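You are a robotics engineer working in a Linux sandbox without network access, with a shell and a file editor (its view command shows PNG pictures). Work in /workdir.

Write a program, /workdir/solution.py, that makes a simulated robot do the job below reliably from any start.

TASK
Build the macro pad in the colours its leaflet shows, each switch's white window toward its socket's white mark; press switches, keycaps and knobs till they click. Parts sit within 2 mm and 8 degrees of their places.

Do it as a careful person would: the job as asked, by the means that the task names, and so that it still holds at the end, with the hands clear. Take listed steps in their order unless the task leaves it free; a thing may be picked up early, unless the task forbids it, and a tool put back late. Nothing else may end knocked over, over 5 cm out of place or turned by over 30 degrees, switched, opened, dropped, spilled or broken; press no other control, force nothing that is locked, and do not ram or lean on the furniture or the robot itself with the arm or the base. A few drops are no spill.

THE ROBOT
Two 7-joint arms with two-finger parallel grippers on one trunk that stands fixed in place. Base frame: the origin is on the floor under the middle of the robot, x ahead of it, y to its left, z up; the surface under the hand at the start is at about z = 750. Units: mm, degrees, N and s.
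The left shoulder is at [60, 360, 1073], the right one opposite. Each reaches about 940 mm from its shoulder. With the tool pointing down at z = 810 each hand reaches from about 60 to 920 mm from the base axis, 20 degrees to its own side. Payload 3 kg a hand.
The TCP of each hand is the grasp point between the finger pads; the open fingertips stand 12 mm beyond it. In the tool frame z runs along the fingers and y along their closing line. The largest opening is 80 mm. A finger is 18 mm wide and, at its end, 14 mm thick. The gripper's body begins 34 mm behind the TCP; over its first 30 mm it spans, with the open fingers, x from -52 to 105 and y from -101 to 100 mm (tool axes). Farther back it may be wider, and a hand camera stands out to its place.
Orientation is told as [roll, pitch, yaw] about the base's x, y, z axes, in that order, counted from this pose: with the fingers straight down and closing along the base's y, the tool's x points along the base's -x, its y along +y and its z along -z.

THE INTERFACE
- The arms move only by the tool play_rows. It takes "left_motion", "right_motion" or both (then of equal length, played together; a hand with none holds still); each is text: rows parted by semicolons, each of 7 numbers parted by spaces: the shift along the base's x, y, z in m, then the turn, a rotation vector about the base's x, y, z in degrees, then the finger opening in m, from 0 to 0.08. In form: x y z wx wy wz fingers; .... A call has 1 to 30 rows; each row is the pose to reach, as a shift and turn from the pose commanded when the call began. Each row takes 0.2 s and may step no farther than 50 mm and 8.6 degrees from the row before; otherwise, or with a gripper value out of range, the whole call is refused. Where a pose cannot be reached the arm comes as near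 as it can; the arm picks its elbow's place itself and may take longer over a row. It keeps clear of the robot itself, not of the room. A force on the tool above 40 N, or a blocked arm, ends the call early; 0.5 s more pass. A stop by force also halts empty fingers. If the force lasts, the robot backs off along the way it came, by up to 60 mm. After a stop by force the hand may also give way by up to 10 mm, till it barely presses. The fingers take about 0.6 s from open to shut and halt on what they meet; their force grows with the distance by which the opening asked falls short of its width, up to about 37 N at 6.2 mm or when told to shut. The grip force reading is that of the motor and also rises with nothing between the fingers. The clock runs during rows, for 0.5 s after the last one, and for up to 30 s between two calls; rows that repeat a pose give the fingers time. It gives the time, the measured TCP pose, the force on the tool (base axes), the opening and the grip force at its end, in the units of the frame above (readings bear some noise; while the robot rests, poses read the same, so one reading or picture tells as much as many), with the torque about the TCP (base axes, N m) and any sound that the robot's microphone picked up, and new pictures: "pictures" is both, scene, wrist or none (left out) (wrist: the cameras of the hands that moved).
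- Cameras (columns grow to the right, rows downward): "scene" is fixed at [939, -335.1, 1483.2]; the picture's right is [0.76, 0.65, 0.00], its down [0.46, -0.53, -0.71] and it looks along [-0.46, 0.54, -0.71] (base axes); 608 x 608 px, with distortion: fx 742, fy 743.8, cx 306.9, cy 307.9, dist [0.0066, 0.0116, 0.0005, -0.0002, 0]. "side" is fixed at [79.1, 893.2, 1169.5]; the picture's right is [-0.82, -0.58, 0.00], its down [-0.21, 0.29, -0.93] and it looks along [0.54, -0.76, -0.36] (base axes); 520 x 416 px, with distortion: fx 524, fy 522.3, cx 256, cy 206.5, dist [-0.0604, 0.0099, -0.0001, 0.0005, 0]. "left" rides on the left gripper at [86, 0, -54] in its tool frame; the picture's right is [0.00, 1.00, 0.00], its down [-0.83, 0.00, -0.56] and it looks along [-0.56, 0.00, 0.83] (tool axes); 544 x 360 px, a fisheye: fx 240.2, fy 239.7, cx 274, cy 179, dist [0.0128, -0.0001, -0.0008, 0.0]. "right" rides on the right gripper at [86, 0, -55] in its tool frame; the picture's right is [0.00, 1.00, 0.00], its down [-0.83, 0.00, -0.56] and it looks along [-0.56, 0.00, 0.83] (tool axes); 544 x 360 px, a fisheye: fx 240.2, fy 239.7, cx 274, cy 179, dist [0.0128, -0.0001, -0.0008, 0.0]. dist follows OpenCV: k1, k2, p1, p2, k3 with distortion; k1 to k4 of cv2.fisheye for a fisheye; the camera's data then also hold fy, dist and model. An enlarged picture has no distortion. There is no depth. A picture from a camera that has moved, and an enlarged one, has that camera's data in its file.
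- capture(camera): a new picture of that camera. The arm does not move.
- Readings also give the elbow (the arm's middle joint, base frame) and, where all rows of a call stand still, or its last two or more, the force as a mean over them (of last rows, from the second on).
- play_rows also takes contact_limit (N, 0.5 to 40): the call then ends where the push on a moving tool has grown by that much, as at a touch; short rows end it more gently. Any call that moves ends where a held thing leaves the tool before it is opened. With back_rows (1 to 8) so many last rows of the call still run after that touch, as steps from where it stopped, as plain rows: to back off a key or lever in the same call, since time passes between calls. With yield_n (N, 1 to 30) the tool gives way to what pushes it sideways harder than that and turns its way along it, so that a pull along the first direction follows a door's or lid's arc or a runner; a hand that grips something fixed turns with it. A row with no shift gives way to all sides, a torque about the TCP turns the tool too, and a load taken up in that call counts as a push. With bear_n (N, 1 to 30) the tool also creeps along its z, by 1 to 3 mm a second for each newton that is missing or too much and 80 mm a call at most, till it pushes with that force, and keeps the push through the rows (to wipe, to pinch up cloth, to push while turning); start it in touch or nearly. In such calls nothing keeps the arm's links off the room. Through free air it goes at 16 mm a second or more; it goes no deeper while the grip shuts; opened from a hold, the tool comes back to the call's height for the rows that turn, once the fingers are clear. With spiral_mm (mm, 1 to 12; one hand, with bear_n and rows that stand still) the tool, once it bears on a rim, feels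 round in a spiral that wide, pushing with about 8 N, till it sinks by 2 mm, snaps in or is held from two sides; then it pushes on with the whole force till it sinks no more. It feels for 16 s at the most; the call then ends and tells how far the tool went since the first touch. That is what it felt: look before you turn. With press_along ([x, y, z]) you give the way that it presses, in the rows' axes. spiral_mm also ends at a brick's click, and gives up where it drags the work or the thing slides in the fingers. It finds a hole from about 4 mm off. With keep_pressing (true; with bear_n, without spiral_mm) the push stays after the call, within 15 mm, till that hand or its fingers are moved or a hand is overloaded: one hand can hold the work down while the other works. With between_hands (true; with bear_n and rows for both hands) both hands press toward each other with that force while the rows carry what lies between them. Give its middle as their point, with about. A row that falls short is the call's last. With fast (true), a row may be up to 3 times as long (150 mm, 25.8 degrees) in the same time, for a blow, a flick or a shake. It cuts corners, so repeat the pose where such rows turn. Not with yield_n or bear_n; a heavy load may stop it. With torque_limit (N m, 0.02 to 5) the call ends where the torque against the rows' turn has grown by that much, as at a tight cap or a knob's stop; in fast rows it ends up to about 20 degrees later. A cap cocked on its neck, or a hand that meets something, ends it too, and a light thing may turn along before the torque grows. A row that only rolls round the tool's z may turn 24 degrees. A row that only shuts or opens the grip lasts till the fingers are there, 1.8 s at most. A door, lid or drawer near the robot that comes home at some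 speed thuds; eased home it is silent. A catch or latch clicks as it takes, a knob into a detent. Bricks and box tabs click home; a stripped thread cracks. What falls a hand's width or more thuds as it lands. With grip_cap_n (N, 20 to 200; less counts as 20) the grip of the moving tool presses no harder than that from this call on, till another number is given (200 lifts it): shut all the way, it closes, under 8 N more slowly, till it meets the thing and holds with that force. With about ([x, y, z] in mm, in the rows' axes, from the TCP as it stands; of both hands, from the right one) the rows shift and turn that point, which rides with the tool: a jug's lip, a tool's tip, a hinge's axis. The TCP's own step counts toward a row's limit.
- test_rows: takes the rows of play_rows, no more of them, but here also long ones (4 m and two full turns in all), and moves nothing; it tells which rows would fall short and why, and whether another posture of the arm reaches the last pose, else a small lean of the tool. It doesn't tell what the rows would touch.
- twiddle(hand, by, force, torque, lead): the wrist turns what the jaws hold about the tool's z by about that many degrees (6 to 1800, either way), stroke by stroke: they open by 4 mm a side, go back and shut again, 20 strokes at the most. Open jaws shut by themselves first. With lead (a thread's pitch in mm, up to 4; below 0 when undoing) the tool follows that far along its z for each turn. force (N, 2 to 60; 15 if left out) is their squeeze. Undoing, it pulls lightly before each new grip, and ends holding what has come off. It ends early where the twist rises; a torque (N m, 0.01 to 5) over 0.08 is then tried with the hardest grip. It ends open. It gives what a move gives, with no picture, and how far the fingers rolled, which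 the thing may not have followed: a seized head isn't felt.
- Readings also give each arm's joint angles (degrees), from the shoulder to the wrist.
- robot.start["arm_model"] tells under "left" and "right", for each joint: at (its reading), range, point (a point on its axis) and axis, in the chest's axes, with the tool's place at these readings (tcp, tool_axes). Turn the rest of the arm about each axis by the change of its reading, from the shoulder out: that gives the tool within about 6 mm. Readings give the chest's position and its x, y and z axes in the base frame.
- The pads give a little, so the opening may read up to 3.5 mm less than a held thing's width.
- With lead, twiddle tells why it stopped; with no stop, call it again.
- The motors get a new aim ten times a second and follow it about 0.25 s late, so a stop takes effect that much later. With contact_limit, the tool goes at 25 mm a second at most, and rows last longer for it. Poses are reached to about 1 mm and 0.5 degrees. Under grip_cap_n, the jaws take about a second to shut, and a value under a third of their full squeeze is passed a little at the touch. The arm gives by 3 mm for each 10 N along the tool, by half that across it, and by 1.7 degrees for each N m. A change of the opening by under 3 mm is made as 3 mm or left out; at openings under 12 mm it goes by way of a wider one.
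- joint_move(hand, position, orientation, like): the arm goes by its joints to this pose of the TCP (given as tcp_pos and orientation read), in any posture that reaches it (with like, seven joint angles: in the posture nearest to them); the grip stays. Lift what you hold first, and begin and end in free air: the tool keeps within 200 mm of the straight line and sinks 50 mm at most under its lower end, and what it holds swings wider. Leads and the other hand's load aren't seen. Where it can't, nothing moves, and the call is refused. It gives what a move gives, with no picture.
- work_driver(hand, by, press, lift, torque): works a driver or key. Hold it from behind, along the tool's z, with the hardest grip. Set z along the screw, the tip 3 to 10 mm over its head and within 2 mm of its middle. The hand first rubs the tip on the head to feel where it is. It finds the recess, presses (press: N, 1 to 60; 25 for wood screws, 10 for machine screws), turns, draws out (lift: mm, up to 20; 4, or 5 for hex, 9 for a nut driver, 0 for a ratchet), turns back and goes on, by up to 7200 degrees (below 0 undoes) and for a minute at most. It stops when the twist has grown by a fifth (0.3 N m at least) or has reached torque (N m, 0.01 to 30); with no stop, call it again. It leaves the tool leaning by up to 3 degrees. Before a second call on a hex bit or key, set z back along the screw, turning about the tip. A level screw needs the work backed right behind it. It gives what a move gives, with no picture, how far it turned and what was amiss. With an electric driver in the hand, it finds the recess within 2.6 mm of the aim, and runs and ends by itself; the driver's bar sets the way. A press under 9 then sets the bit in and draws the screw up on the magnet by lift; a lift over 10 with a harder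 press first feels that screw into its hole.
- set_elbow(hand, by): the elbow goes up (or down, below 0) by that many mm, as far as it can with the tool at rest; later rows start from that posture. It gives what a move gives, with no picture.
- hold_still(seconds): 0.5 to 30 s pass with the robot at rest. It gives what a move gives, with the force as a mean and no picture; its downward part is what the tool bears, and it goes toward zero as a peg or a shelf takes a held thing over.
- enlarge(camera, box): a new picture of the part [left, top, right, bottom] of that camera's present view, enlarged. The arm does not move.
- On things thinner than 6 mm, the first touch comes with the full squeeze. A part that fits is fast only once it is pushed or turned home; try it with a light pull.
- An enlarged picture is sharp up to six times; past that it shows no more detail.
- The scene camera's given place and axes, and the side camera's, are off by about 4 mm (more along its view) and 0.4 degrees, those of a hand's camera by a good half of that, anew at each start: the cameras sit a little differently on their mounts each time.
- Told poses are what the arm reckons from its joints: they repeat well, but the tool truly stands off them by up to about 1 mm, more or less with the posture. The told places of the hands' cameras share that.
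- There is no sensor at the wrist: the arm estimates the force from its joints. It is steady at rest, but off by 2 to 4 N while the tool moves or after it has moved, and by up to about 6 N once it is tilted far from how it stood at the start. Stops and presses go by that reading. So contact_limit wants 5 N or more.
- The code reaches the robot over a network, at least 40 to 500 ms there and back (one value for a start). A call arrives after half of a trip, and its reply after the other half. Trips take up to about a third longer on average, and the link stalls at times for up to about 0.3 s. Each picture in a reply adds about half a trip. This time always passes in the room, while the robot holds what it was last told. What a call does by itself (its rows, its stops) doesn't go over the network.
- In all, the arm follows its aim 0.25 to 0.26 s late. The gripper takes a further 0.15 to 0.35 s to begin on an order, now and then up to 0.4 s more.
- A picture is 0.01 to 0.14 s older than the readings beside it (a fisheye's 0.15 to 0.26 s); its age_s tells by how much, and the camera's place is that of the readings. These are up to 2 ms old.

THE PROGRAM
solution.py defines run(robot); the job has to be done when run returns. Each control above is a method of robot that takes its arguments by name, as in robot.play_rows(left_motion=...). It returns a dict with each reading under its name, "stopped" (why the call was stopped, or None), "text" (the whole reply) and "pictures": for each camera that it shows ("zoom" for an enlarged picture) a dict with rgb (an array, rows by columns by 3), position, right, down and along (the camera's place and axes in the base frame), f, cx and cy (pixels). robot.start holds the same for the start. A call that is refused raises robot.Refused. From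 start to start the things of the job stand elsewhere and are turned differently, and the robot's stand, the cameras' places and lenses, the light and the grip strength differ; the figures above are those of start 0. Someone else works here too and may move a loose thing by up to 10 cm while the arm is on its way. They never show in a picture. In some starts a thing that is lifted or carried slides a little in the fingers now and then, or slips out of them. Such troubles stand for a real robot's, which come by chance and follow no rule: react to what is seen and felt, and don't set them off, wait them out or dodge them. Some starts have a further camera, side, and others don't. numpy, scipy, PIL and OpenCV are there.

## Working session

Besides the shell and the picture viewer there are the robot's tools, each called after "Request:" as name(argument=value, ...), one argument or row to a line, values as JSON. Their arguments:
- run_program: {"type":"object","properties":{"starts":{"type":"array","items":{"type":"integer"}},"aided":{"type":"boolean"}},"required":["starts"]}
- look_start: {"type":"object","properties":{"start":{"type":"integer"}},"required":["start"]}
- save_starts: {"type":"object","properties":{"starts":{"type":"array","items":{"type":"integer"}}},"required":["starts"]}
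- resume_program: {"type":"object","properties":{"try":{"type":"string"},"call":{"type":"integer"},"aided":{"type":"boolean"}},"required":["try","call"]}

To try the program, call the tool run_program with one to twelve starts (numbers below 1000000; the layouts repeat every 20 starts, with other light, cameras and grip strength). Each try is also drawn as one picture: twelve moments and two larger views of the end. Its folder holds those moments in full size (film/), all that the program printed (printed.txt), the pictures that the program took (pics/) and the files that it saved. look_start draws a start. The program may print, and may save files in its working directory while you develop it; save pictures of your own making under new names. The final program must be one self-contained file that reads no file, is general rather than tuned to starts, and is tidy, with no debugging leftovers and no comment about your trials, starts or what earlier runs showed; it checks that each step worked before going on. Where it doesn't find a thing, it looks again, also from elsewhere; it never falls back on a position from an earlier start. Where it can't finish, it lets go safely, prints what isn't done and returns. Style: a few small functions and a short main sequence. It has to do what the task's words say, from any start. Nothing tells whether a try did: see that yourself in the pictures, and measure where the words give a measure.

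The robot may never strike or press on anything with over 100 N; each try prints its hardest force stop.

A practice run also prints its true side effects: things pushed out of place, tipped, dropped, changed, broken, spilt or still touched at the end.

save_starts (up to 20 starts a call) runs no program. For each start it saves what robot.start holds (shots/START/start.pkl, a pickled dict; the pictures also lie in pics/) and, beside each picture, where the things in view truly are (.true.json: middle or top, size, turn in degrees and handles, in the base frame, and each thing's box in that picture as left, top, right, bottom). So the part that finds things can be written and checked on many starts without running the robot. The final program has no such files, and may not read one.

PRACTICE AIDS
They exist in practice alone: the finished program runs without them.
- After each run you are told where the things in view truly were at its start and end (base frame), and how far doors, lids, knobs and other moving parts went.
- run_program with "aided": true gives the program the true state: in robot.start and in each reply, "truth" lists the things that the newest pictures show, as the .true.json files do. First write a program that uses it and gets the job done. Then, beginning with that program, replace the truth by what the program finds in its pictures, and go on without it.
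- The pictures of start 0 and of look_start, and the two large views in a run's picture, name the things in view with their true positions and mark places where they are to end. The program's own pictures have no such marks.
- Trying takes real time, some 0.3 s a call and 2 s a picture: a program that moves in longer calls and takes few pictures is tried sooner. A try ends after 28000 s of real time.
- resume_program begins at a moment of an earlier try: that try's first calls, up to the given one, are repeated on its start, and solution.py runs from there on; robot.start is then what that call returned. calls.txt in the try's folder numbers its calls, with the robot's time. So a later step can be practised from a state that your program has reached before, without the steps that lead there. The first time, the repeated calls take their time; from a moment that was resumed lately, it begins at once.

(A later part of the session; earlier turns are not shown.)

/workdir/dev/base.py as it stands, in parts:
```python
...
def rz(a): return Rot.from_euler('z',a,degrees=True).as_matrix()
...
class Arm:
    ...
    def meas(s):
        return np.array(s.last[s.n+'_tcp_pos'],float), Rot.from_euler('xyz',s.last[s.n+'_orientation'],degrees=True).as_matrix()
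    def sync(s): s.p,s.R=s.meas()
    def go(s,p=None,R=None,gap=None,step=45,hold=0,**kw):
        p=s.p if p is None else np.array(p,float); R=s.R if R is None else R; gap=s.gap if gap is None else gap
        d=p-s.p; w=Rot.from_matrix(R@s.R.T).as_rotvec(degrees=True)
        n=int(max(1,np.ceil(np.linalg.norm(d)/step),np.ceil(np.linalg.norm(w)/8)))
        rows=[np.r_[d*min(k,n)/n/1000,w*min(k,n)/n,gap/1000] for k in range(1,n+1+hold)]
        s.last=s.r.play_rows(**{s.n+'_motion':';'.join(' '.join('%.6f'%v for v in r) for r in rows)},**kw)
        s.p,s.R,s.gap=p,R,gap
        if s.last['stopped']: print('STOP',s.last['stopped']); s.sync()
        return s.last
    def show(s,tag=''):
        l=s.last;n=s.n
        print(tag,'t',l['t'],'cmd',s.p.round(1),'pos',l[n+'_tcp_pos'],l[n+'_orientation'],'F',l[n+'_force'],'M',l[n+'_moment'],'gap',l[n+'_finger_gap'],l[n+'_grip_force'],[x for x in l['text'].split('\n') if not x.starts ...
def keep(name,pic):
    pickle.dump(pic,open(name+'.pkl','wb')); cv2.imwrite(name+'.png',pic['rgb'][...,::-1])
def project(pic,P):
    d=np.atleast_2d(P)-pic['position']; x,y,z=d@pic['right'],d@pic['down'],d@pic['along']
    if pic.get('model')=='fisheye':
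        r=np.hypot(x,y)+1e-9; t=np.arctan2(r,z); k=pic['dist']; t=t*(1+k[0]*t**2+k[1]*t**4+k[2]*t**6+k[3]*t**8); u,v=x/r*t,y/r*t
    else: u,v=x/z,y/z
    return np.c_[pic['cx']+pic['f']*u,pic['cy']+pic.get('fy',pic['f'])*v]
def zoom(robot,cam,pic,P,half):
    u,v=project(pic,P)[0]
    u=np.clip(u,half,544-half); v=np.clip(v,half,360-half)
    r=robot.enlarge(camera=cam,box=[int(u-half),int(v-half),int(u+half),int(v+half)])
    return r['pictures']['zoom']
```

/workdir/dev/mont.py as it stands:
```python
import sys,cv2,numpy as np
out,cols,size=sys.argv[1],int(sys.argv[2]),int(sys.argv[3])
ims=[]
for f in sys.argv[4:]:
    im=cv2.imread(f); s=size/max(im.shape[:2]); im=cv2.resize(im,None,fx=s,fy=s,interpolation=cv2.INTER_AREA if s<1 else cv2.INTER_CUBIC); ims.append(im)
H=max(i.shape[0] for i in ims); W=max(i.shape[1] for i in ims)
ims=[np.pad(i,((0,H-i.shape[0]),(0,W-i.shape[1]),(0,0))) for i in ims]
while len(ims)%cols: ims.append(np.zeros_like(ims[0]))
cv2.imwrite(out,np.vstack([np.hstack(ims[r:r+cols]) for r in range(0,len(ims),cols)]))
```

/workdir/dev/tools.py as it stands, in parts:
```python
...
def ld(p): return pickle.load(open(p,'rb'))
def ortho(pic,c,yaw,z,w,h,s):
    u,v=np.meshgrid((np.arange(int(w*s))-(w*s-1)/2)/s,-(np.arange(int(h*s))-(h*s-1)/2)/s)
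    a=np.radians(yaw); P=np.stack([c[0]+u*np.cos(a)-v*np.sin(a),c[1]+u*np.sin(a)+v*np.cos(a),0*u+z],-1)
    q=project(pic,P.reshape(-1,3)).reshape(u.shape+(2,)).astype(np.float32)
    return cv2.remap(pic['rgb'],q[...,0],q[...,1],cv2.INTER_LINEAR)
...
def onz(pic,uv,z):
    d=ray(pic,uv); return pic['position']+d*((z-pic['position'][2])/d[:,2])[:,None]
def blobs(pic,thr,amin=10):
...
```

Request:
run_program(
  starts=[0,4],
  aided=true,
)

```text
start 0: the program ran to its end; ended at 102 s after 82 calls; force stops 0; side effects: none; picture: runs/005_start0/film.png
truly, at the start (base frame, mm): macro pad case middle [561.0, 205.0, 767.0], turned -82.0 degrees; red key switch middle [621.0, 530.0, 788.0], turned -90.0 degrees; white keycap middle [569.0, 14.0, 779.0], turned -90.0 degrees; red key switch middle [569.0, 480.0, 788.0], turned -90.0 degrees; yellow keycap middle [621.0, -35.0, 779.0], turned -90.0 degrees; red key switch middle [621.0, 430.0, 788.0], turned -90.0 degrees; orange keycap middle [569.0, -84.0, 779.0], turned -90.0 degrees; red key switch middle [569.0, 380.0, 788.0], turned -90.0 degrees; pink keycap middle [621.0, 63.0, 779.0], turned -90.0 degrees; blue key switch middle [569.0, 530.0, 788.0], turned -90.0 degrees; green keycap middle [621.0, -84.0, 779.0], turned -90.0 degrees; blue key switch middle [621.0, 480.0, 788.0], turned -90.0 degrees; teal keycap middle [569.0, 63.0, 779.0], turned -90.0 degrees; blue key switch middle [569.0, 430.0, 788.0], turned -90.0 degrees; purple keycap middle [621.0, 14.0, 779.0], turned -90.0 degrees; blue key switch middle [621.0, 380.0, 788.0], turned -90.0 degrees
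truly, at the end (base frame, mm): macro pad case middle [561.0, 205.0, 767.0], turned -82.0 degrees; red key switch middle [621.0, 530.0, 788.0], turned -90.0 degrees; white keycap middle [569.0, 14.0, 779.0], turned -90.0 degrees; red key switch middle [569.0, 480.0, 788.0], turned -90.0 degrees; yellow keycap middle [621.0, -35.0, 779.0], turned -90.0 degrees; red key switch middle [621.0, 430.0, 788.0], turned -90.0 degrees; orange keycap middle [569.0, -84.0, 779.0], turned -90.0 degrees; red key switch middle [569.0, 380.0, 788.0], turned -90.0 degrees; pink keycap middle [621.0, 63.0, 779.0], turned -90.0 degrees; blue key switch middle [569.0, 530.0, 788.0], turned -90.0 degrees; green keycap middle [621.0, -84.0, 779.0], turned -90.0 degrees; blue key switch middle [621.0, 480.0, 788.0], turned -90.0 degrees; teal keycap middle [569.0, 63.0, 779.0], turned -90.0 degrees; blue key switch middle [569.0, 430.0, 788.0], turned -90.0 degrees; purple keycap middle [621.0, 14.0, 779.0], turned -90.0 degrees; blue key switch middle [621.0, 380.0, 788.0], turned -90.0 degrees
[[-0.6, 0.3, 0.1], [-0.9, 0.3, 0.1], [-0.5, 0.3, 0.1], [-0.6, -0.0, 0.1], [0.1, 0.5, 0.0], [0.1, 0.7, 0.0], [-0.3, -0.1, -0.1]]
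[[-0.3, -0.0, -10.0], [0.0, 0.6, -10.0], [0.3, 0.5, -10.1], [0.3, 0.2, -10.1], [0.3, -0.0, -10.1], [0.3, 0.2, -10.1], [0.4, 0.2, -10.1]]

start 4: the program ran to its end; ended at 125 s after 82 calls; force stops 0; side effects: none; picture: runs/005_start4/film.png
truly, at the start (base frame, mm): macro pad case middle [533.0, 191.0, 767.0], turned -167.0 degrees; red key switch middle [621.0, 530.0, 788.0], turned -90.0 degrees; white keycap middle [569.0, 14.0, 779.0], turned -90.0 degrees; red key switch middle [569.0, 480.0, 788.0], turned -90.0 degrees; yellow keycap middle [621.0, -35.0, 779.0], turned -90.0 degrees; red key switch middle [621.0, 430.0, 788.0], turned -90.0 degrees; orange keycap middle [569.0, -84.0, 779.0], turned -90.0 degrees; red key switch middle [569.0, 380.0, 788.0], turned -90.0 degrees; pink keycap middle [621.0, 63.0, 779.0], turned -90.0 degrees; blue key switch middle [569.0, 530.0, 788.0], turned -90.0 degrees; green keycap middle [621.0, -84.0, 779.0], turned -90.0 degrees; blue key switch middle [621.0, 480.0, 788.0], turned -90.0 degrees; teal keycap middle [569.0, 63.0, 779.0], turned -90.0 degrees; blue key switch middle [569.0, 430.0, 788.0], turned -90.0 degrees; purple keycap middle [621.0, 14.0, 779.0], turned -90.0 degrees; blue key switch middle [621.0, 380.0, 788.0], turned -90.0 degrees
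truly, at the end (base frame, mm): macro pad case middle [533.0, 191.0, 767.0], turned -167.0 degrees; red key switch middle [621.0, 530.0, 788.0], turned -90.0 degrees; white keycap middle [569.0, 14.0, 779.0], turned -90.0 degrees; red key switch middle [569.0, 480.0, 788.0], turned -90.0 degrees; yellow keycap middle [621.0, -35.0, 779.0], turned -90.0 degrees; red key switch middle [621.0, 430.0, 788.0], turned -90.0 degrees; orange keycap middle [569.0, -84.0, 779.0], turned -90.0 degrees; red key switch middle [569.0, 380.0, 788.0], turned -90.0 degrees; pink keycap middle [621.0, 63.0, 779.0], turned -90.0 degrees; blue key switch middle [569.0, 530.0, 788.0], turned -90.0 degrees; green keycap middle [621.0, -84.0, 779.0], turned -90.0 degrees; blue key switch middle [621.0, 480.0, 788.0], turned -90.0 degrees; teal keycap middle [569.0, 63.0, 779.0], turned -90.0 degrees; blue key switch middle [569.0, 430.0, 788.0], turned -90.0 degrees; purple keycap middle [621.0, 14.0, 779.0], turned -90.0 degrees; blue key switch middle [621.0, 380.0, 788.0], turned -90.0 degrees
[[-0.3, 0.1, -0.3], [-0.6, 0.1, -0.3], [-0.3, 0.1, -0.3], [-0.3, -0.2, -0.3], [-0.3, -0.5, -0.3], [-0.3, -0.2, -0.3], [-0.2, -0.2, -0.4]]
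[[-0.3, 0.6, 0.0], [-0.1, -0.3, 0.1], [0.1, -0.2, 0.1], [-0.3, 0.3, 0.1], [-0.2, -0.1, 0.0], [-0.2, 0.2, 0.0], [-0.3, 0.2, 0.1]]
```

```bash
cd /workdir; python3 - <<'E'
import sys; sys.path.insert(0,'/workdir/dev')
from tools import *
ims=[]
for s in (0,4):
    D=ld(f'runs/005_start{s}/cal.pkl')['data']
    for d in D:
        if d['kind']=='case': print(s,d['hand'],(d['pose'][0]-d['cmd'][0]).round(1),Rot.from_matrix(d['pose'][1]@d['cmd'][1].T).as_rotvec(degrees=True).round(1),np.round(d['q']).astype(int)) if s==0 else 0
    ims+=[cv2.resize(D[i]['pic']['rgb'],(320,320),interpolation=cv2.INTER_AREA) for i in (0,2,5,9,11,12,13,14)]
cv2.imwrite('dev/m.png',np.vstack([np.hstack(ims[i:i+4]) for i in range(0,16,4)])[...,::-1])
E
```

```text
0 left [0.  0.2 0.7] [ 0.   0.  -0.1] [  8  12   7 134  -2  35  17]
0 left [-0.2 -0.1 -0.3] [ 0.   0.  -0.1] [  9  24   5 129  -5  27  18]
0 left [-0.4  0.3  0.1] [ 0.   0.  -0.1] [ 10  21   5 137  -5  22  19]
0 left [-0.1  0.4 -0.2] [ 0.2 -0.1 -0.1] [  0  22  14 133 -12  26 -21]
0 left [-0.8  0.1 -0.2] [-0.1 -0.2  0.1] [-11  13  25 134 -10  35 -68]
0 left [-0.5 -0.  -0.1] [-0.1 -0.2  0.1] [ -6  23  21 132 -18  27 -60]
0 left [-0.5  0.2  0.6] [-0.1 -0.2  0.1] [ -9  24  19 134 -19  24 -64]
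0 left [-0.6  0.3  0.2] [-0.2 -0.1 -0.1] [  8  20   5 126  -3  34  16]
0 left [0.  0.7 0. ] [0.1 0.1 0.1] [ 18  21  -2 133   2  26  59]
0 left [-0.9  0.3  0.4] [ 0.2 -0.1 -0.1] [ 26  12 -11 134   4  35 102]
0 left [-0.1 -0.   0.3] [ 0.2 -0.1 -0.2] [ 23  21 -10 134   8  25  98]
0 left [-0.2  0.5  0.3] [ 0.2 -0.1 -0.2] [ 26  24  -8 132   8  24 102]
0 right [0.4 0.3 0.1] [ 0.   0.  -0.1] [ 41  54  14  63 -12  64  55]
0 right [ 0.1 -0.4  0. ] [ 0.   0.  -0.1] [ 41  64  12  55 -13  62  53]
0 right [ 0.1 -0.   0.5] [ 0.   0.  -0.1] [ 42  58  13  68 -13  54  57]
0 right [0.1 0.9 0.2] [0.1 0.2 0. ] [46 60  5 62 -5 58 96]
0 right [ -0.3   0.9 -10.6] [0.2 0.  6.6] [ 72  61 -38  62  36  68 119]
0 right [ -0.1   0.4 -10.6] [0.2 0.  6.6] [ 71  63 -36  68  37  59 116]
0 right [ -0.6   0.6 -10.3] [0.2 0.  6.6] [ 72  76 -46  50  49  68 118]
0 right [  0.3   0.5 -10. ] [ 0.1 -0.1  6.7] [ 58  69 -24  45  24  70  33]
0 right [-0.1  0.6 -9.9] [0.1 0.2 6.7] [ 61  62 -19  62  20  59 -11]
0 right [ -0.1   0.2 -10. ] [ 0.1 -0.1  6.4] [ 57  55 -12  64  11  63 -52]
0 right [  0.2  -0.  -10.2] [0.1 0.  6.4] [ 56  66 -10  53  11  62 -50]
0 right [ 0.   0.2 -9.9] [ 0.1 -0.1  6.4] [ 57  59 -13  69  14  53 -54]
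```

View /workdir/dev/m.png

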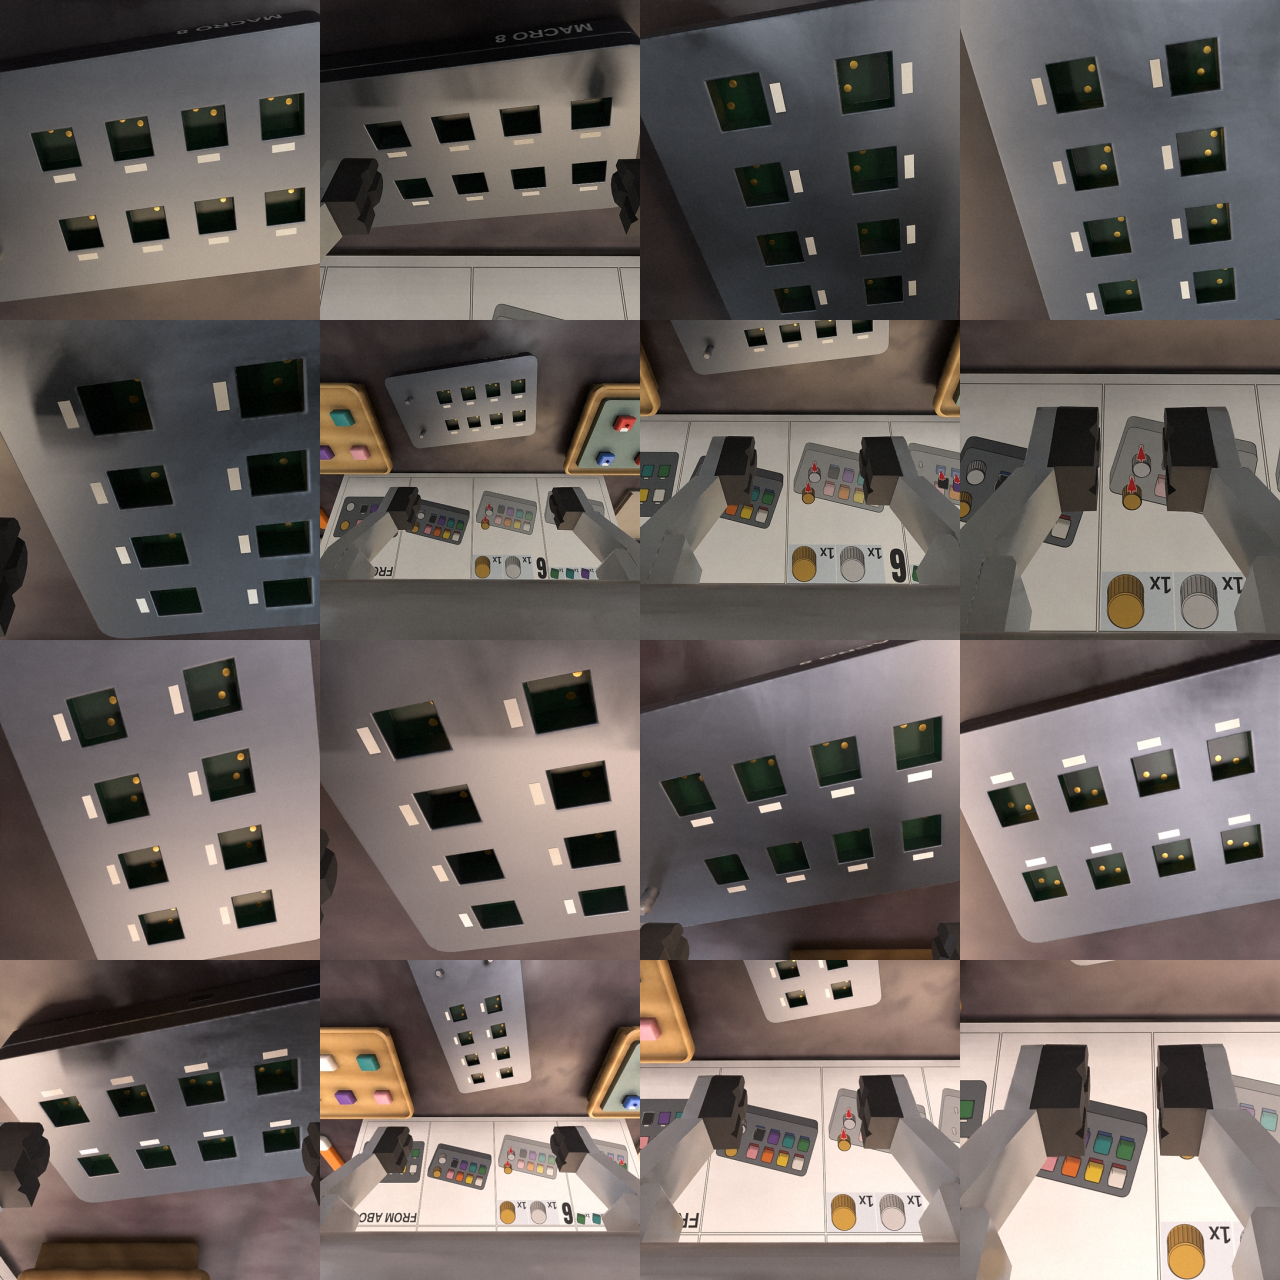

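```bash
cd /workdir; cat > dev/ba.py <<'E'
import sys; sys.path.insert(0,'/workdir/dev')
from tools import *
from scipy.optimize import least_squares
from scipy.ndimage import gaussian_filter1d
np.set_printoptions(suppress=True,linewidth=200,precision=2)
def edges(g):
    px,py,hw,mo,mw,mh=g; E=[]
    for i in range(4):
        for j in(-1,1):
            c=np.array([-19.5+(i-1.5)*px,j*py/2,0])
            for cc,w,h,pol in((c,hw,hw,1),(c+[0,mo,0],mw,mh,-1)):
                for n,d,l in(((1,0),w,h),((-1,0),w,h),((0,1),h,w),((0,-1),h,w)):
                    n=np.array([*n,0]); E.append(np.r_[cc+n*d/2,n,l,pol])
    return np.array(E)
def fix(pic,x):
    A=np.array([pic['right'],pic['down'],pic['along']]).T; B=A@Rot.from_rotvec(x[3:6],degrees=True).as_matrix()
    return dict(pic,position=pic['position']+A@x[:3],right=B[:,0],down=B[:,1],along=B[:,2])
def measure(pic,E,pose,r):
    g=pic['rgb'].astype(np.float32).mean(2); s=np.arange(-r,r+.01,.05); out=[]
    R=rz(pose[3])
    for k,e in enumerate(E):
        n=e[3:6]; t=np.cross(n,[0,0,1]); P=e[:3]+s[None,:,None]*n+np.linspace(-.35,.35,15)[:,None,None]*e[6]*t
        q=project(pic,P.reshape(-1,3)@R.T+pose[:3]).reshape(15,-1,2).astype(np.float32)
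        if q.min()<0 or q.max()>543: continue
        v=cv2.remap(g,q[...,0],q[...,1],cv2.INTER_LINEAR).mean(0); d=gaussian_filter1d(v,2,order=1)*e[7]; i=d.argmax()
        if 0<i<len(s)-1 and d[i]>.6:
            o=s[i]+.05*.5*(d[i-1]-d[i+1])/(d[i-1]-2*d[i]+d[i+1]); out.append((k,project(pic,R@(e[:3]+o*n)+pose[:3])[0]))
    return np.array([o[0] for o in out]),np.array([o[1] for o in out])
def res(pic,E,pose,m):
    X=(onz(pic,m[1],pose[2])-pose[:3])@rz(pose[3]); return ((X-E[m[0],:3])*E[m[0],3:6]).sum(1)
G=np.array([27,36,15,11.4,8,3.])
if __name__=='__main__':
  for s in map(int,sys.argv[2:]):
    C=ld(f'runs/{sys.argv[1]}_start{s}/cal.pkl'); T=C['truth']
    for hand in('left','right'):
        D=[d for d in C['data'] if d['hand']==hand and d['kind']=='case']
        x=np.r_[np.zeros(6),T['centre'][:2],770,T['yaw'],G]
        for r in(5,3,1.5,1,.8):
            M=[measure(fix(d['pic'],x),edges(x[10:]),x[6:10],r) for d in D]
            f=lambda x:np.concatenate([res(fix(d['pic'],x),edges(x[10:]),x[6:10],m) for d,m in zip(D,M)]+[(x[10:]-G)*(100 if r>1.2 else .01)])
            o=least_squares(f,x,loss='soft_l1' if r>2 else 'cauchy',f_scale=.15); x=o.x
        print(s,hand,'cam',x[:6],'pose',x[6:10],T['centre'],T['yaw'],'geo',x[10:],'med',np.median(abs(o.fun)).round(3))
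        for d,m in zip(D,M):
            o=least_squares(lambda p:res(fix(d['pic'],x),edges(x[10:]),p,m),x[6:10],loss='cauchy',f_scale=.1)
            print('    ',len(m[0]),o.x-x[6:10],np.median(abs(o.fun)).round(3))
        pickle.dump(x,open(f'dev/cal_{s}_{hand}.pkl','wb'))
E
python3 dev/ba.py 005 0 4
```

```text
0 left cam [-1.72 -4.64  0.05 -0.02 -0.26  0.05] pose [560.82 204.97 768.11 -81.65] [561.0, 205.0, 767.0] -82.0 geo [27.   36.04 15.02 11.34  8.13  2.91] med 0.093
     64 [-0.06 -0.17  0.05 -0.02] 0.041
     64 [-0.13 -0.09  0.24  0.02] 0.057
     64 [-0.16  0.13  0.19  0.02] 0.069
     64 [-0.1   0.05  0.15 -0.05] 0.075
     64 [ 0.12 -0.12 -0.07 -0.06] 0.093
     64 [-0.14 -0.01 -0.01 -0.07] 0.057
     64 [-0.09 -0.05 -0.06 -0.04] 0.063
     64 [0.03 0.01 0.11 0.02] 0.041
     64 [-0.09 -0.04  0.13 -0.  ] 0.059
     64 [ 0.    0.16 -0.38  0.02] 0.067
     64 [-0.06  0.03 -0.06  0.04] 0.054
     64 [ 0.05 -0.01  0.12  0.04] 0.069
0 right cam [-1.4  -5.37  5.38 -0.15  0.11 -0.14] pose [560.77 204.91 763.61 -81.54] [561.0, 205.0, 767.0] -82.0 geo [27.07 36.14 14.9  11.33  8.16  2.96] med 0.106
     64 [-0.28  0.01  0.07  0.03] 0.05
     64 [-0.13 -0.04  0.27  0.05] 0.067
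     64 [-0.53 -0.07  0.27  0.  ] 0.09
     64 [-0.2   0.04  0.25  0.01] 0.079
     64 [ 0.23 -0.32 -0.27 -0.04] 0.086
     64 [-0.06  0.06 -0.06 -0.1 ] 0.076
     64 [-0.02 -0.28 -0.03 -0.1 ] 0.095
     64 [ 0.07 -0.03  0.01 -0.03] 0.039
     64 [0.15 0.02 0.01 0.01] 0.069
     64 [ 0.08  0.18 -0.27 -0.  ] 0.049
     64 [-0.13 -0.03 -0.03  0.01] 0.054
     64 [-0.03  0.1   0.05  0.03] 0.06
4 left cam [ 0.66 -5.23 14.08  0.09 -0.12  0.11] pose [ 533.16  191.44  761.09 -167.05] [533.0, 191.0, 767.0] -167.0 geo [26.89 35.84 14.89 11.24  8.11  2.93] med 0.088
     64 [-0.21  0.11  0.41  0.  ] 0.042
     64 [0.05 0.02 0.05 0.  ] 0.053
     64 [-0.02 -0.03  0.23  0.03] 0.066
     64 [-0.01 -0.13  0.    0.07] 0.085
     64 [-0.01  0.17  0.38 -0.01] 0.055
     64 [-0.1  -0.06 -0.18  0.  ] 0.046
     64 [0.08 0.13 0.16 0.  ] 0.057
     64 [-0.04  0.04  0.24 -0.01] 0.033
     64 [-0.06  0.03 -0.01 -0.  ] 0.088
     64 [ 0.04  0.11 -0.05 -0.02] 0.052
     64 [-0.04  0.09 -0.08 -0.02] 0.07
     64 [ 0.01  0.19 -0.23 -0.03] 0.084
4 right cam [-1.72 -4.4  11.68  0.05  0.08 -0.06] pose [ 533.1   191.49  763.32 -166.93] [533.0, 191.0, 767.0] -167.0 geo [26.99 36.   14.89 11.21  8.18  2.98] med 0.088
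     64 [ 0.05 -0.22  0.02 -0.01] 0.058
     64 [ 0.08 -0.15  0.23  0.  ] 0.073
     64 [-0.01  0.02  0.02 -0.  ] 0.102
     64 [-0.03  0.05  0.23  0.01] 0.1
     64 [ 0.03 -0.03 -0.01 -0.  ] 0.051
     64 [0.01 0.11 0.01 0.  ] 0.058
     64 [-0.07  0.1   0.03 -0.02] 0.094
     64 [-0.03  0.04  0.04  0.02] 0.042
     64 [ 0.01 -0.05  0.03  0.03] 0.065
     64 [-0.06  0.09 -0.16 -0.02] 0.051
     64 [-0.01 -0.05  0.16 -0.01] 0.07
     64 [-0.07 -0.01 -0.04 -0.  ] 0.093
```

```bash
cd /workdir; cat >> dev/ba.py <<'E'
def cal(s,hand,ztop=772):
    x=ld(f'/workdir/dev/cal_{s}_{hand}.pkl').copy(); dz=ztop-x[8]; x[1]+=.5632*dz; x[2]-=.8263*dz; x[8]=ztop; return x
def tri(obs):
    A=np.zeros((3,3)); b=np.zeros(3)
    for pic,uv in obs:
        d=ray(pic,np.array(uv,float))[0]; d/=np.linalg.norm(d); M=np.eye(3)-np.outer(d,d); A+=M; b+=M@pic['position']
    return np.linalg.solve(A,b)
E
python3 - <<'E'
import sys; sys.path.insert(0,'/workdir/dev')
from ba import *
x=cal(0,'left'); print(x[:3], cal(0,'right')[:3],cal(4,'left')[:3],cal(4,'right')[:3])
a,b,c=[fix(ld(f'runs/004_start0/{n}.pkl'),x) for n in('c_swz','c_swz2','c_swz3')]
k=544/480
A=lambda u,v:(a,((u-1440)*k,v*k)); B=lambda u,v:(b,(u*k,(v-480)*k)); C=lambda u,v:(c,((u-480)*k,(v-480)*k))
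print('stem',tri([A(1713,344),B(271,820),C(747,791)]))
print('win near',tri([A(1663,340),B(219,863),C(708,783)]),tri([A(1764,340),B(322,863),C(786,783)]))
print('win far',tri([A(1663,378),B(219,923),C(708,807)]),tri([A(1764,378),B(322,923),C(786,807)]))
print('near bottom',tri([A(1613,175),B(165,688),C(669,658)]),tri([A(1815,175),B(378,688),C(825,658)]))
print('top near',tri([A(1713,245),B(271,715),C(747,722)]))
print('black',tri([A(1713,148),C(747,627)]))
p=fix(ld('runs/004_start0/b_shaft.pkl'),x); q=fix(ld('runs/004_start0/b_casez.pkl'),x)
for P in (tri([(p,((1227-960)*k,408*k)),(q,(129*k,339*k))]),tri([(p,((1174-960)*k,124*k)),(q,(90*k,244*k))])): print('shaft',P,(P-x[6:9])@rz(x[9]))
xr=cal(0,'right'); cap=fix(ld('runs/004_start0/d_capz.pkl'),xr); kn=fix(ld('runs/004_start0/d_knobz.pkl'),xr)
print('cap bottom',onz(cap,np.array([[(1100-960)*k,(594-480)*k],[(1335-960)*k,(594-480)*k]]),774.3))
print('cap side',onz(cap,np.array([[(1095-960)*k,(660-480)*k],[(1340-960)*k,(660-480)*k]]),782))
print('cap far',onz(cap,np.array([[(1215-960)*k,(850-480)*k]]),783.5))
for z in (786,788,790): print('knob',z,onz(kn,(np.array([[1609,605],[1742,640],[1680,820],[1784,835]])-[1440,480])*k,z).tolist())
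f=[fix(d['pic'],x) for d in ld('runs/005_start0/cal.pkl')['data'] if d['kind']=='fing' and d['hand']=='left']
ims=[cv2.resize(ortho(kn,(595,-133),-90,789,50,90,6),None,fx=1,fy=1),ortho(cap,(569,-84),-90,783.5,50,90,6)[:,:],ortho(b,(569,380),-90,793,50,90,6)]
cv2.imwrite('dev/m.png',np.hstack(ims)[...,::-1])
E
```

```text
[-1.72 -2.44 -3.17] [-1.4  -0.65 -1.55] [0.66 0.91 5.06] [-1.72  0.49  4.51]
stem [569.09 379.87 795.68]
win near [572.68 375.95 792.34] [572.73 383.82 792.32]
win far [577.16 375.86 792.21] [577.21 383.91 792.19]
near bottom [561.5  372.05 785.75] [561.61 387.86 785.7 ]
top near [562.63 379.88 792.24]
black [565.39 379.75 778.67]
shaft [590.45 150.83 783.62] [57.87 21.47 11.62]
shaft [546.89 144.76 783.51] [ 57.55 -22.52  11.51]
cap bottom [[559.44 -92.74 774.3 ]
 [559.42 -75.16 774.3 ]]
cap side [[560.97 -92.75 782.  ]
 [560.94 -75.26 782.  ]]
cap far [[576.32 -84.1  783.5 ]]
knob 786 [[566.262647950522, -145.15658136033846, 786.0], [573.4983823640631, -123.46559402620343, 786.0], [620.9876828158866, -145.6739485488073, 786.0], [625.8880118710562, -123.5514499111055, 786.0]]
knob 788 [[565.0783200279469, -143.94426612966484, 788.0], [572.1677567767217, -122.69184392411178, 788.0], [618.6968818876031, -144.45117278888068, 788.0], [623.4981323066062, -122.77596390844732, 788.0]]
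knob 790 [[563.8939921053718, -142.73195089899122, 790.0], [570.8371311893803, -121.91809382202013, 790.0], [616.4060809593198, -143.22839702895408, 790.0], [621.1082527421561, -122.00047790578915, 790.0]]
```

```bash
cd /workdir; python3 - <<'E'
s=open('dev/base.py').read()
s=s.replace("""        if s.last['stopped']: print('STOP',s.last['stopped']); s.sync()
""","""        if s.last['stopped'] or 'bear_n' in kw or np.linalg.norm(s.meas()[0]-s.p)>3: s.sync()
""")
s=s.replace("""        print(tag,'t',l['t'],'cmd',s.p.round(1),'pos',l[n+'_tcp_pos'],l[n+'_orientation'],'F',l[n+'_force'],'M',l[n+'_moment'],'gap',l[n+'_finger_gap'],l[n+'_grip_force'],[x for x in l['text'].split('\\n') if not x.startswith(('left_','right_','chest','t:'))])""",
"""        print(tag,l[n+'_tcp_pos'],'F',l[n+'_force'],'gap',l[n+'_finger_gap'],l[n+'_grip_force'],[x for x in l['text'].split('\\n') if not x.startswith(('left_','right_','chest','t:','left j','right j'))],file=LOG,flush=True)""")
s+="""
LOG=None
def zbox(robot,cam,pic,P):
    q=project(pic,P); a,b=q.min(0),q.max(0); c=(a+b)/2; h=min(179,max(b-a)/2+3)
    u=np.clip(c[0],h,544-h); v=np.clip(c[1],h,360-h)
    return robot.enlarge(camera=cam,box=[int(u-h),int(v-h),int(u+h),int(v+h)])['pictures']['zoom']
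"""
open('dev/base.py','w').write(s)
E
cat dev/base.py > solution.py; cat >> solution.py <<'E'
def run(robot):
    global LOG; LOG=open('log.txt','w')
    L=Arm(robot,'left'); Rr=Arm(robot,'right'); Rr.go([450,-400,1000])
    c=np.array([560.8,204.95,772.7]); cy=-81.6
    sw=[(569,380),(621,430),(569,480),(621,530),(621,380),(569,430),(621,480),(569,530)]
    offs=[(0,0),(.6,0),(0,.6),(1.2,0),(0,1.2),(-2,0),(0,-2),(1,1)]
    for k in range(8):
        p=np.array([*sw[k],799.7])+[.1,-.1,0]; s=c+rz(cy)@[21-27*(k%4)+offs[k][0],18*(1 if k<4 else -1)+offs[k][1],0]
        L.go(p+[0,0,40],rz(-90),gap=30); L.go(p+[0,0,3]); e=p-L.meas()[0]; L.go(L.p+e); L.show('--- %d %s at pick'%(k,offs[k]))
        L.go(gap=0); L.show('shut'); L.go(L.p+[0,0,20],pictures='wrist'); L.show('lift'); pic=L.last['pictures']['left']
        if k<2: keep('held%d'%k,zoom(robot,'left',pic,L.p+[0,0,-14],40))
        L.go(s+[0,0,45],rz(cy)); L.go(s+[0,0,28]); L.go(L.p+(s+[0,0,23]-L.meas()[0]),pictures='wrist'); pic=L.last['pictures']['left']; L.show('hover %s'%(L.meas()[0]-s).round(1))
        if k in(0,5): keep('hover%d'%k,zoom(robot,'left',pic,L.p+[0,0,-16],50))
        L.go(L.p+(s+[0,0,10]-L.meas()[0]),step=2,contact_limit=6); L.show('touch %s'%(L.meas()[0]-s).round(1))
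        for f in(12,25):
            L.go(hold=7,bear_n=f); L.show('bear %d %s'%(f,(L.meas()[0]-s).round(1)))
            if 'click' in L.last['text']: break
        L.go(L.p+[0,0,.5],gap=21,hold=2); L.go(L.p+[0,0,30],pictures='wrist'); pic=L.last['pictures']['left']; L.show('up')
        keep('done%d'%k,zoom(robot,'left',pic,s+[0,0,5],40))
E
```

```text
(no output)
```

Request:
run_program(
  starts=[0],
)

```text
start 0: the program ran to its end; ended at 167 s after 117 calls; force stops 2, the hardest at 106 N; side effects: none; picture: runs/006_start0/film.png
truly, at the start (base frame, mm): macro pad case middle [561.0, 205.0, 767.0], turned -82.0 degrees; red key switch middle [621.0, 530.0, 788.0], turned -90.0 degrees; white keycap middle [569.0, 14.0, 779.0], turned -90.0 degrees; red key switch middle [569.0, 480.0, 788.0], turned -90.0 degrees; yellow keycap middle [621.0, -35.0, 779.0], turned -90.0 degrees; red key switch middle [621.0, 430.0, 788.0], turned -90.0 degrees; orange keycap middle [569.0, -84.0, 779.0], turned -90.0 degrees; red key switch middle [569.0, 380.0, 788.0], turned -90.0 degrees; pink keycap middle [621.0, 63.0, 779.0], turned -90.0 degrees; blue key switch middle [569.0, 530.0, 788.0], turned -90.0 degrees; green keycap middle [621.0, -84.0, 779.0], turned -90.0 degrees; blue key switch middle [621.0, 480.0, 788.0], turned -90.0 degrees; teal keycap middle [569.0, 63.0, 779.0], turned -90.0 degrees; blue key switch middle [569.0, 430.0, 788.0], turned -90.0 degrees; purple keycap middle [621.0, 14.0, 779.0], turned -90.0 degrees; blue key switch middle [621.0, 380.0, 788.0], turned -90.0 degrees
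truly, at the end (base frame, mm): macro pad case middle [560.0, 205.0, 767.0], turned -81.0 degrees; red key switch middle [569.0, 267.0, 774.0], turned -81.0 degrees; white keycap middle [569.0, 14.0, 779.0], turned -90.0 degrees; red key switch middle [573.0, 241.0, 774.0], turned -81.0 degrees; yellow keycap middle [621.0, -35.0, 779.0], turned -90.0 degrees; red key switch middle [577.0, 214.0, 774.0], turned -81.0 degrees; orange keycap middle [569.0, -84.0, 779.0], turned -90.0 degrees; red key switch middle [581.0, 187.0, 774.0], turned -81.0 degrees; pink keycap middle [621.0, 63.0, 779.0], turned -90.0 degrees; blue key switch middle [534.0, 262.0, 776.0], turned -81.0 degrees; green keycap middle [621.0, -84.0, 779.0], turned -90.0 degrees; blue key switch middle [537.0, 235.0, 774.0], turned -81.0 degrees; teal keycap middle [569.0, 63.0, 779.0], turned -90.0 degrees; blue key switch middle [541.0, 209.0, 774.0], turned -81.0 degrees; purple keycap middle [621.0, 14.0, 779.0], turned -90.0 degrees; blue key switch middle [545.0, 182.0, 775.0], turned -81.0 degrees
```

```bash
cd /workdir/runs/006_start0; cat log.txt | cut -c1-260; python3 ../../dev/mont.py ../../dev/m.png 4 330 held0.png held1.png hover0.png hover5.png done?.png
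```

```text
--- 0 (0, 0) at pick [569.3, 379.4, 798.8] F [-0.3, -1.9, 2.2] gap 29.9 0.0 []
shut [569.4, 379.4, 799.0] F [-0.3, -2.0, 2.4] gap 14.4 37.5 []
lift [569.0, 379.6, 818.7] F [2.6, -1.9, -1.2] gap 14.4 36.2 []
hover [-0.8  0.6 23.3] [580.9, 187.4, 796.0] F [2.6, -0.1, 1.3] gap 14.4 36.8 []
touch [-0.1  0.1 13.6] [581.6, 186.9, 786.3] F [1.3, -1.4, 1.9] gap 14.4 36.8 ["stopped in row 7 (left hand): the force on the tool changed by as much as was asked; the commanded pose now lies on the row's line, as far along as the tool got"]
bear 12 [ 0.  -0.4 13.4] [581.7, 186.4, 786.1] F [-2.2, -0.1, 10.9] gap 14.4 37.1 []
bear 25 [ 0.2 -0.3 12. ] [581.9, 186.5, 784.7] F [-5.4, 2.8, 23.6] gap 14.4 37.0 ['heard: snap']
up [582.4, 186.8, 804.3] F [2.5, 0.0, 0.2] gap 21.4 0.1 []
--- 1 (0.6, 0) at pick [620.9, 429.6, 799.0] F [0.9, -1.6, 0.6] gap 30.4 0.0 []
shut [620.8, 429.6, 799.0] F [1.1, -1.5, 0.6] gap 14.4 36.9 []
lift [620.5, 430.1, 818.6] F [2.4, -0.2, -0.4] gap 14.4 36.9 []
hover [-0.4  0.3 23.2] [577.4, 213.2, 795.9] F [-0.7, -3.1, 2.6] gap 14.4 37.2 []
touch [ 0.3  0.5 15.7] [578.1, 213.4, 788.4] F [2.3, 0.7, 0.5] gap 14.4 37.3 ["stopped in row 6 (left hand): the force on the tool changed by as much as was asked; the commanded pose now lies on the row's line, as far along as the tool got"]
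bear 12 [-0.1  0.8 12. ] [577.7, 213.7, 784.7] F [-2.4, 2.8, 10.8] gap 14.4 36.7 ['heard: snap']
bear 25 [-0.1  0.8 12. ] [577.7, 213.7, 784.7] F [-7.7, 4.2, 25.0] gap 14.4 36.8 []
up [577.5, 212.9, 804.1] F [2.3, -3.0, -0.8] gap 21.4 0.0 []
--- 2 (0, 0.6) at pick [569.4, 479.8, 800.0] F [1.5, -0.7, 1.9] gap 30.4 0.0 []
shut [569.4, 479.9, 800.0] F [1.4, -0.9, 2.0] gap 14.4 37.3 []
lift [568.8, 479.5, 819.4] F [2.3, -1.9, -0.5] gap 14.4 37.0 []
hover [ 0.1 -0.1 22.6] [574.5, 240.2, 795.3] F [0.9, -0.9, 1.7] gap 14.4 36.6 []
touch [-0.7 -0.  15.9] [573.7, 240.3, 788.6] F [2.6, -0.9, 1.9] gap 14.4 37.1 ["stopped in row 6 (left hand): the force on the tool changed by as much as was asked; the commanded pose now lies on the row's line, as far along as the tool got"]
bear 12 [ 0.1 -0.3 14.4] [574.5, 240.0, 787.1] F [-3.3, -1.7, 13.2] gap 14.4 37.3 []
bear 25 [-0.1 -0.3 12. ] [574.3, 240.0, 784.7] F [-7.6, -0.2, 24.1] gap 14.4 37.0 ['heard: snap']
up [574.4, 240.4, 804.4] F [1.5, -2.6, -0.9] gap 21.4 0.0 []
--- 3 (1.2, 0) at pick [620.7, 528.9, 799.6] F [1.4, -1.6, 1.2] gap 30.4 0.0 []
shut [620.7, 529.0, 799.6] F [1.5, -1.7, 1.3] gap 14.4 36.0 []
lift [620.5, 529.2, 819.2] F [0.9, -1.6, -1.1] gap 14.4 36.6 []
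hover [ 0.1 -0.2 23. ] [570.1, 265.5, 795.7] F [3.4, -2.4, 0.2] gap 14.4 36.7 []
touch [-0.  -0.1 17. ] [570.0, 265.6, 789.7] F [1.6, -1.1, 2.5] gap 14.4 37.5 ["stopped in row 5 (left hand): the force on the tool changed by as much as was asked; the commanded pose now lies on the row's line, as far along as the tool got"]
bear 12 [-0.6 -0.1 16.5] [569.4, 265.6, 789.2] F [-3.3, 1.9, 10.9] gap 14.4 37.4 []
bear 25 [-0.6  0.1 12. ] [569.4, 265.8, 784.7] F [-10.6, 1.4, 25.3] gap 14.4 37.4 ['heard: snap']
up [569.3, 265.4, 805.0] F [1.1, -0.8, -1.3] gap 21.4 0.1 []
--- 4 (0, 1.2) at pick [621.1, 379.3, 799.5] F [1.6, 0.6, -0.5] gap 30.4 0.1 []
shut [621.1, 379.2, 799.4] F [1.5, 0.6, -0.5] gap 14.4 37.0 []
lift [621.0, 379.4, 819.4] F [2.1, -2.5, -0.6] gap 14.4 36.6 []
hover [ 0.5 -0.2 23.2] [547.7, 181.5, 795.9] F [1.8, -3.5, 1.1] gap 14.4 37.3 []
touch [ 0.3  0.3 17.7] [547.5, 182.0, 790.4] F [1.9, -3.0, -0.2] gap 14.4 37.0 ["stopped in row 6 (left hand): the force on the tool changed by as much as was asked; the commanded pose now lies on the row's line, as far along as the tool got"]
bear 12 [ 0.7  0.1 17.7] [547.9, 181.8, 790.4] F [-2.5, -1.4, 11.5] gap 14.4 37.2 []
bear 25 [ 0.6 -0.2 16.6] [547.8, 181.5, 789.3] F [-7.1, 1.2, 25.2] gap 14.4 37.1 []
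up [547.4, 182.3, 814.0] F [2.5, 0.1, -0.2] gap 21.4 0.1 ['stops so far: 1, the hardest at 106 N']
--- 5 (-2, 0) at pick [568.5, 430.6, 799.1] F [1.6, -1.6, -0.4] gap 30.4 0.1 ['stops so far: 1, the hardest at 106 N']
shut [568.4, 430.7, 799.3] F [2.6, 0.6, -0.1] gap 14.4 36.7 ['stops so far: 1, the hardest at 106 N']
lift [568.1, 430.8, 818.7] F [1.9, -1.8, -0.3] gap 14.4 36.3 ['stops so far: 1, the hardest at 106 N']
hover [-0.7 -0.9 22.2] [541.1, 209.3, 794.9] F [0.4, -2.7, 0.5] gap 14.4 37.1 ['stops so far: 1, the hardest at 106 N']
touch [-0.2 -0.7 15.2] [541.6, 209.5, 787.9] F [1.4, -2.5, 0.1] gap 14.4 37.5 ['stops so far: 1, the hardest at 106 N', "stopped in row 7 (left hand): the force on the tool changed by as much as was asked; the commanded pose now lies on the row's line, as far 
bear 12 [ 0.1 -0.6 13.5] [541.9, 209.6, 786.2] F [-4.2, -0.1, 10.5] gap 14.4 37.2 ['stops so far: 1, the hardest at 106 N']
bear 25 [-0.1 -0.9 11.9] [541.7, 209.3, 784.6] F [-11.7, -0.1, 26.1] gap 14.4 37.3 ['heard: snap', 'stops so far: 1, the hardest at 106 N']
up [541.9, 210.3, 804.6] F [3.3, -1.9, 0.1] gap 21.4 0.2 ['stops so far: 1, the hardest at 106 N']
--- 6 (0, -2) at pick [620.5, 480.4, 799.1] F [1.9, -2.4, 0.1] gap 30.4 0.1 ['stops so far: 1, the hardest at 106 N']
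shut [620.7, 480.4, 799.3] F [2.3, -2.6, 0.5] gap 14.4 37.1 ['stops so far: 1, the hardest at 106 N']
lift [620.2, 480.2, 818.8] F [0.9, -1.3, -0.1] gap 14.4 37.0 ['stops so far: 1, the hardest at 106 N']
hover [ 0.3 -0.3 22.8] [536.5, 234.4, 795.5] F [3.1, -2.4, 0.3] gap 14.4 37.4 ['stops so far: 1, the hardest at 106 N']
touch [ 0.8 -0.1 16.5] [537.0, 234.6, 789.2] F [3.1, -2.2, 0.0] gap 14.4 37.0 ['stops so far: 1, the hardest at 106 N', "stopped in row 6 (left hand): the force on the tool changed by as much as was asked; the commanded pose now lies on the row's line, as far 
bear 12 [ 0.8  0.7 12.7] [537.0, 235.4, 785.4] F [-0.9, 1.0, 11.5] gap 14.4 37.2 ['heard: snap', 'stops so far: 1, the hardest at 106 N']
bear 25 [ 0.8  0.4 12.2] [537.0, 235.1, 784.9] F [-4.8, 2.0, 23.7] gap 14.4 37.5 ['stops so far: 1, the hardest at 106 N']
up [536.5, 234.7, 804.6] F [1.3, -1.0, -1.3] gap 21.4 0.1 ['stops so far: 1, the hardest at 106 N']
--- 7 (1, 1) at pick [569.6, 529.6, 800.2] F [1.1, 0.0, 0.9] gap 30.4 0.1 ['stops so far: 1, the hardest at 106 N']
shut [569.4, 529.5, 799.1] F [0.6, -1.5, 0.8] gap 14.4 36.9 ['stops so far: 1, the hardest at 106 N']
lift [569.3, 529.5, 818.8] F [0.8, 0.0, 0.6] gap 14.4 37.2 ['stops so far: 1, the hardest at 106 N']
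hover [-0.1  0.3 22.5] [535.3, 261.1, 795.2] F [1.4, -3.4, 0.9] gap 14.4 37.2 ['stops so far: 1, the hardest at 106 N']
touch [ 0.   0.4 17.1] [535.4, 261.2, 789.8] F [1.2, -2.5, 0.5] gap 14.4 37.0 ['stops so far: 1, the hardest at 106 N', "stopped in row 6 (left hand): the force on the tool changed by as much as was asked; the commanded pose now lies on the row's line, as far 
bear 12 [ 0.2  0.3 17.1] [535.6, 261.1, 789.8] F [-1.9, 0.1, 12.1] gap 14.4 37.2 ['stops so far: 1, the hardest at 106 N']
bear 25 [ 0.2  0.2 16.6] [535.6, 261.0, 789.3] F [-8.3, -1.0, 24.5] gap 14.4 37.0 ['stops so far: 1, the hardest at 106 N']
up [535.5, 260.7, 814.4] F [1.3, -3.9, 0.1] gap 21.2 0.1 ['stops so far: 2, the hardest at 106 N']
```

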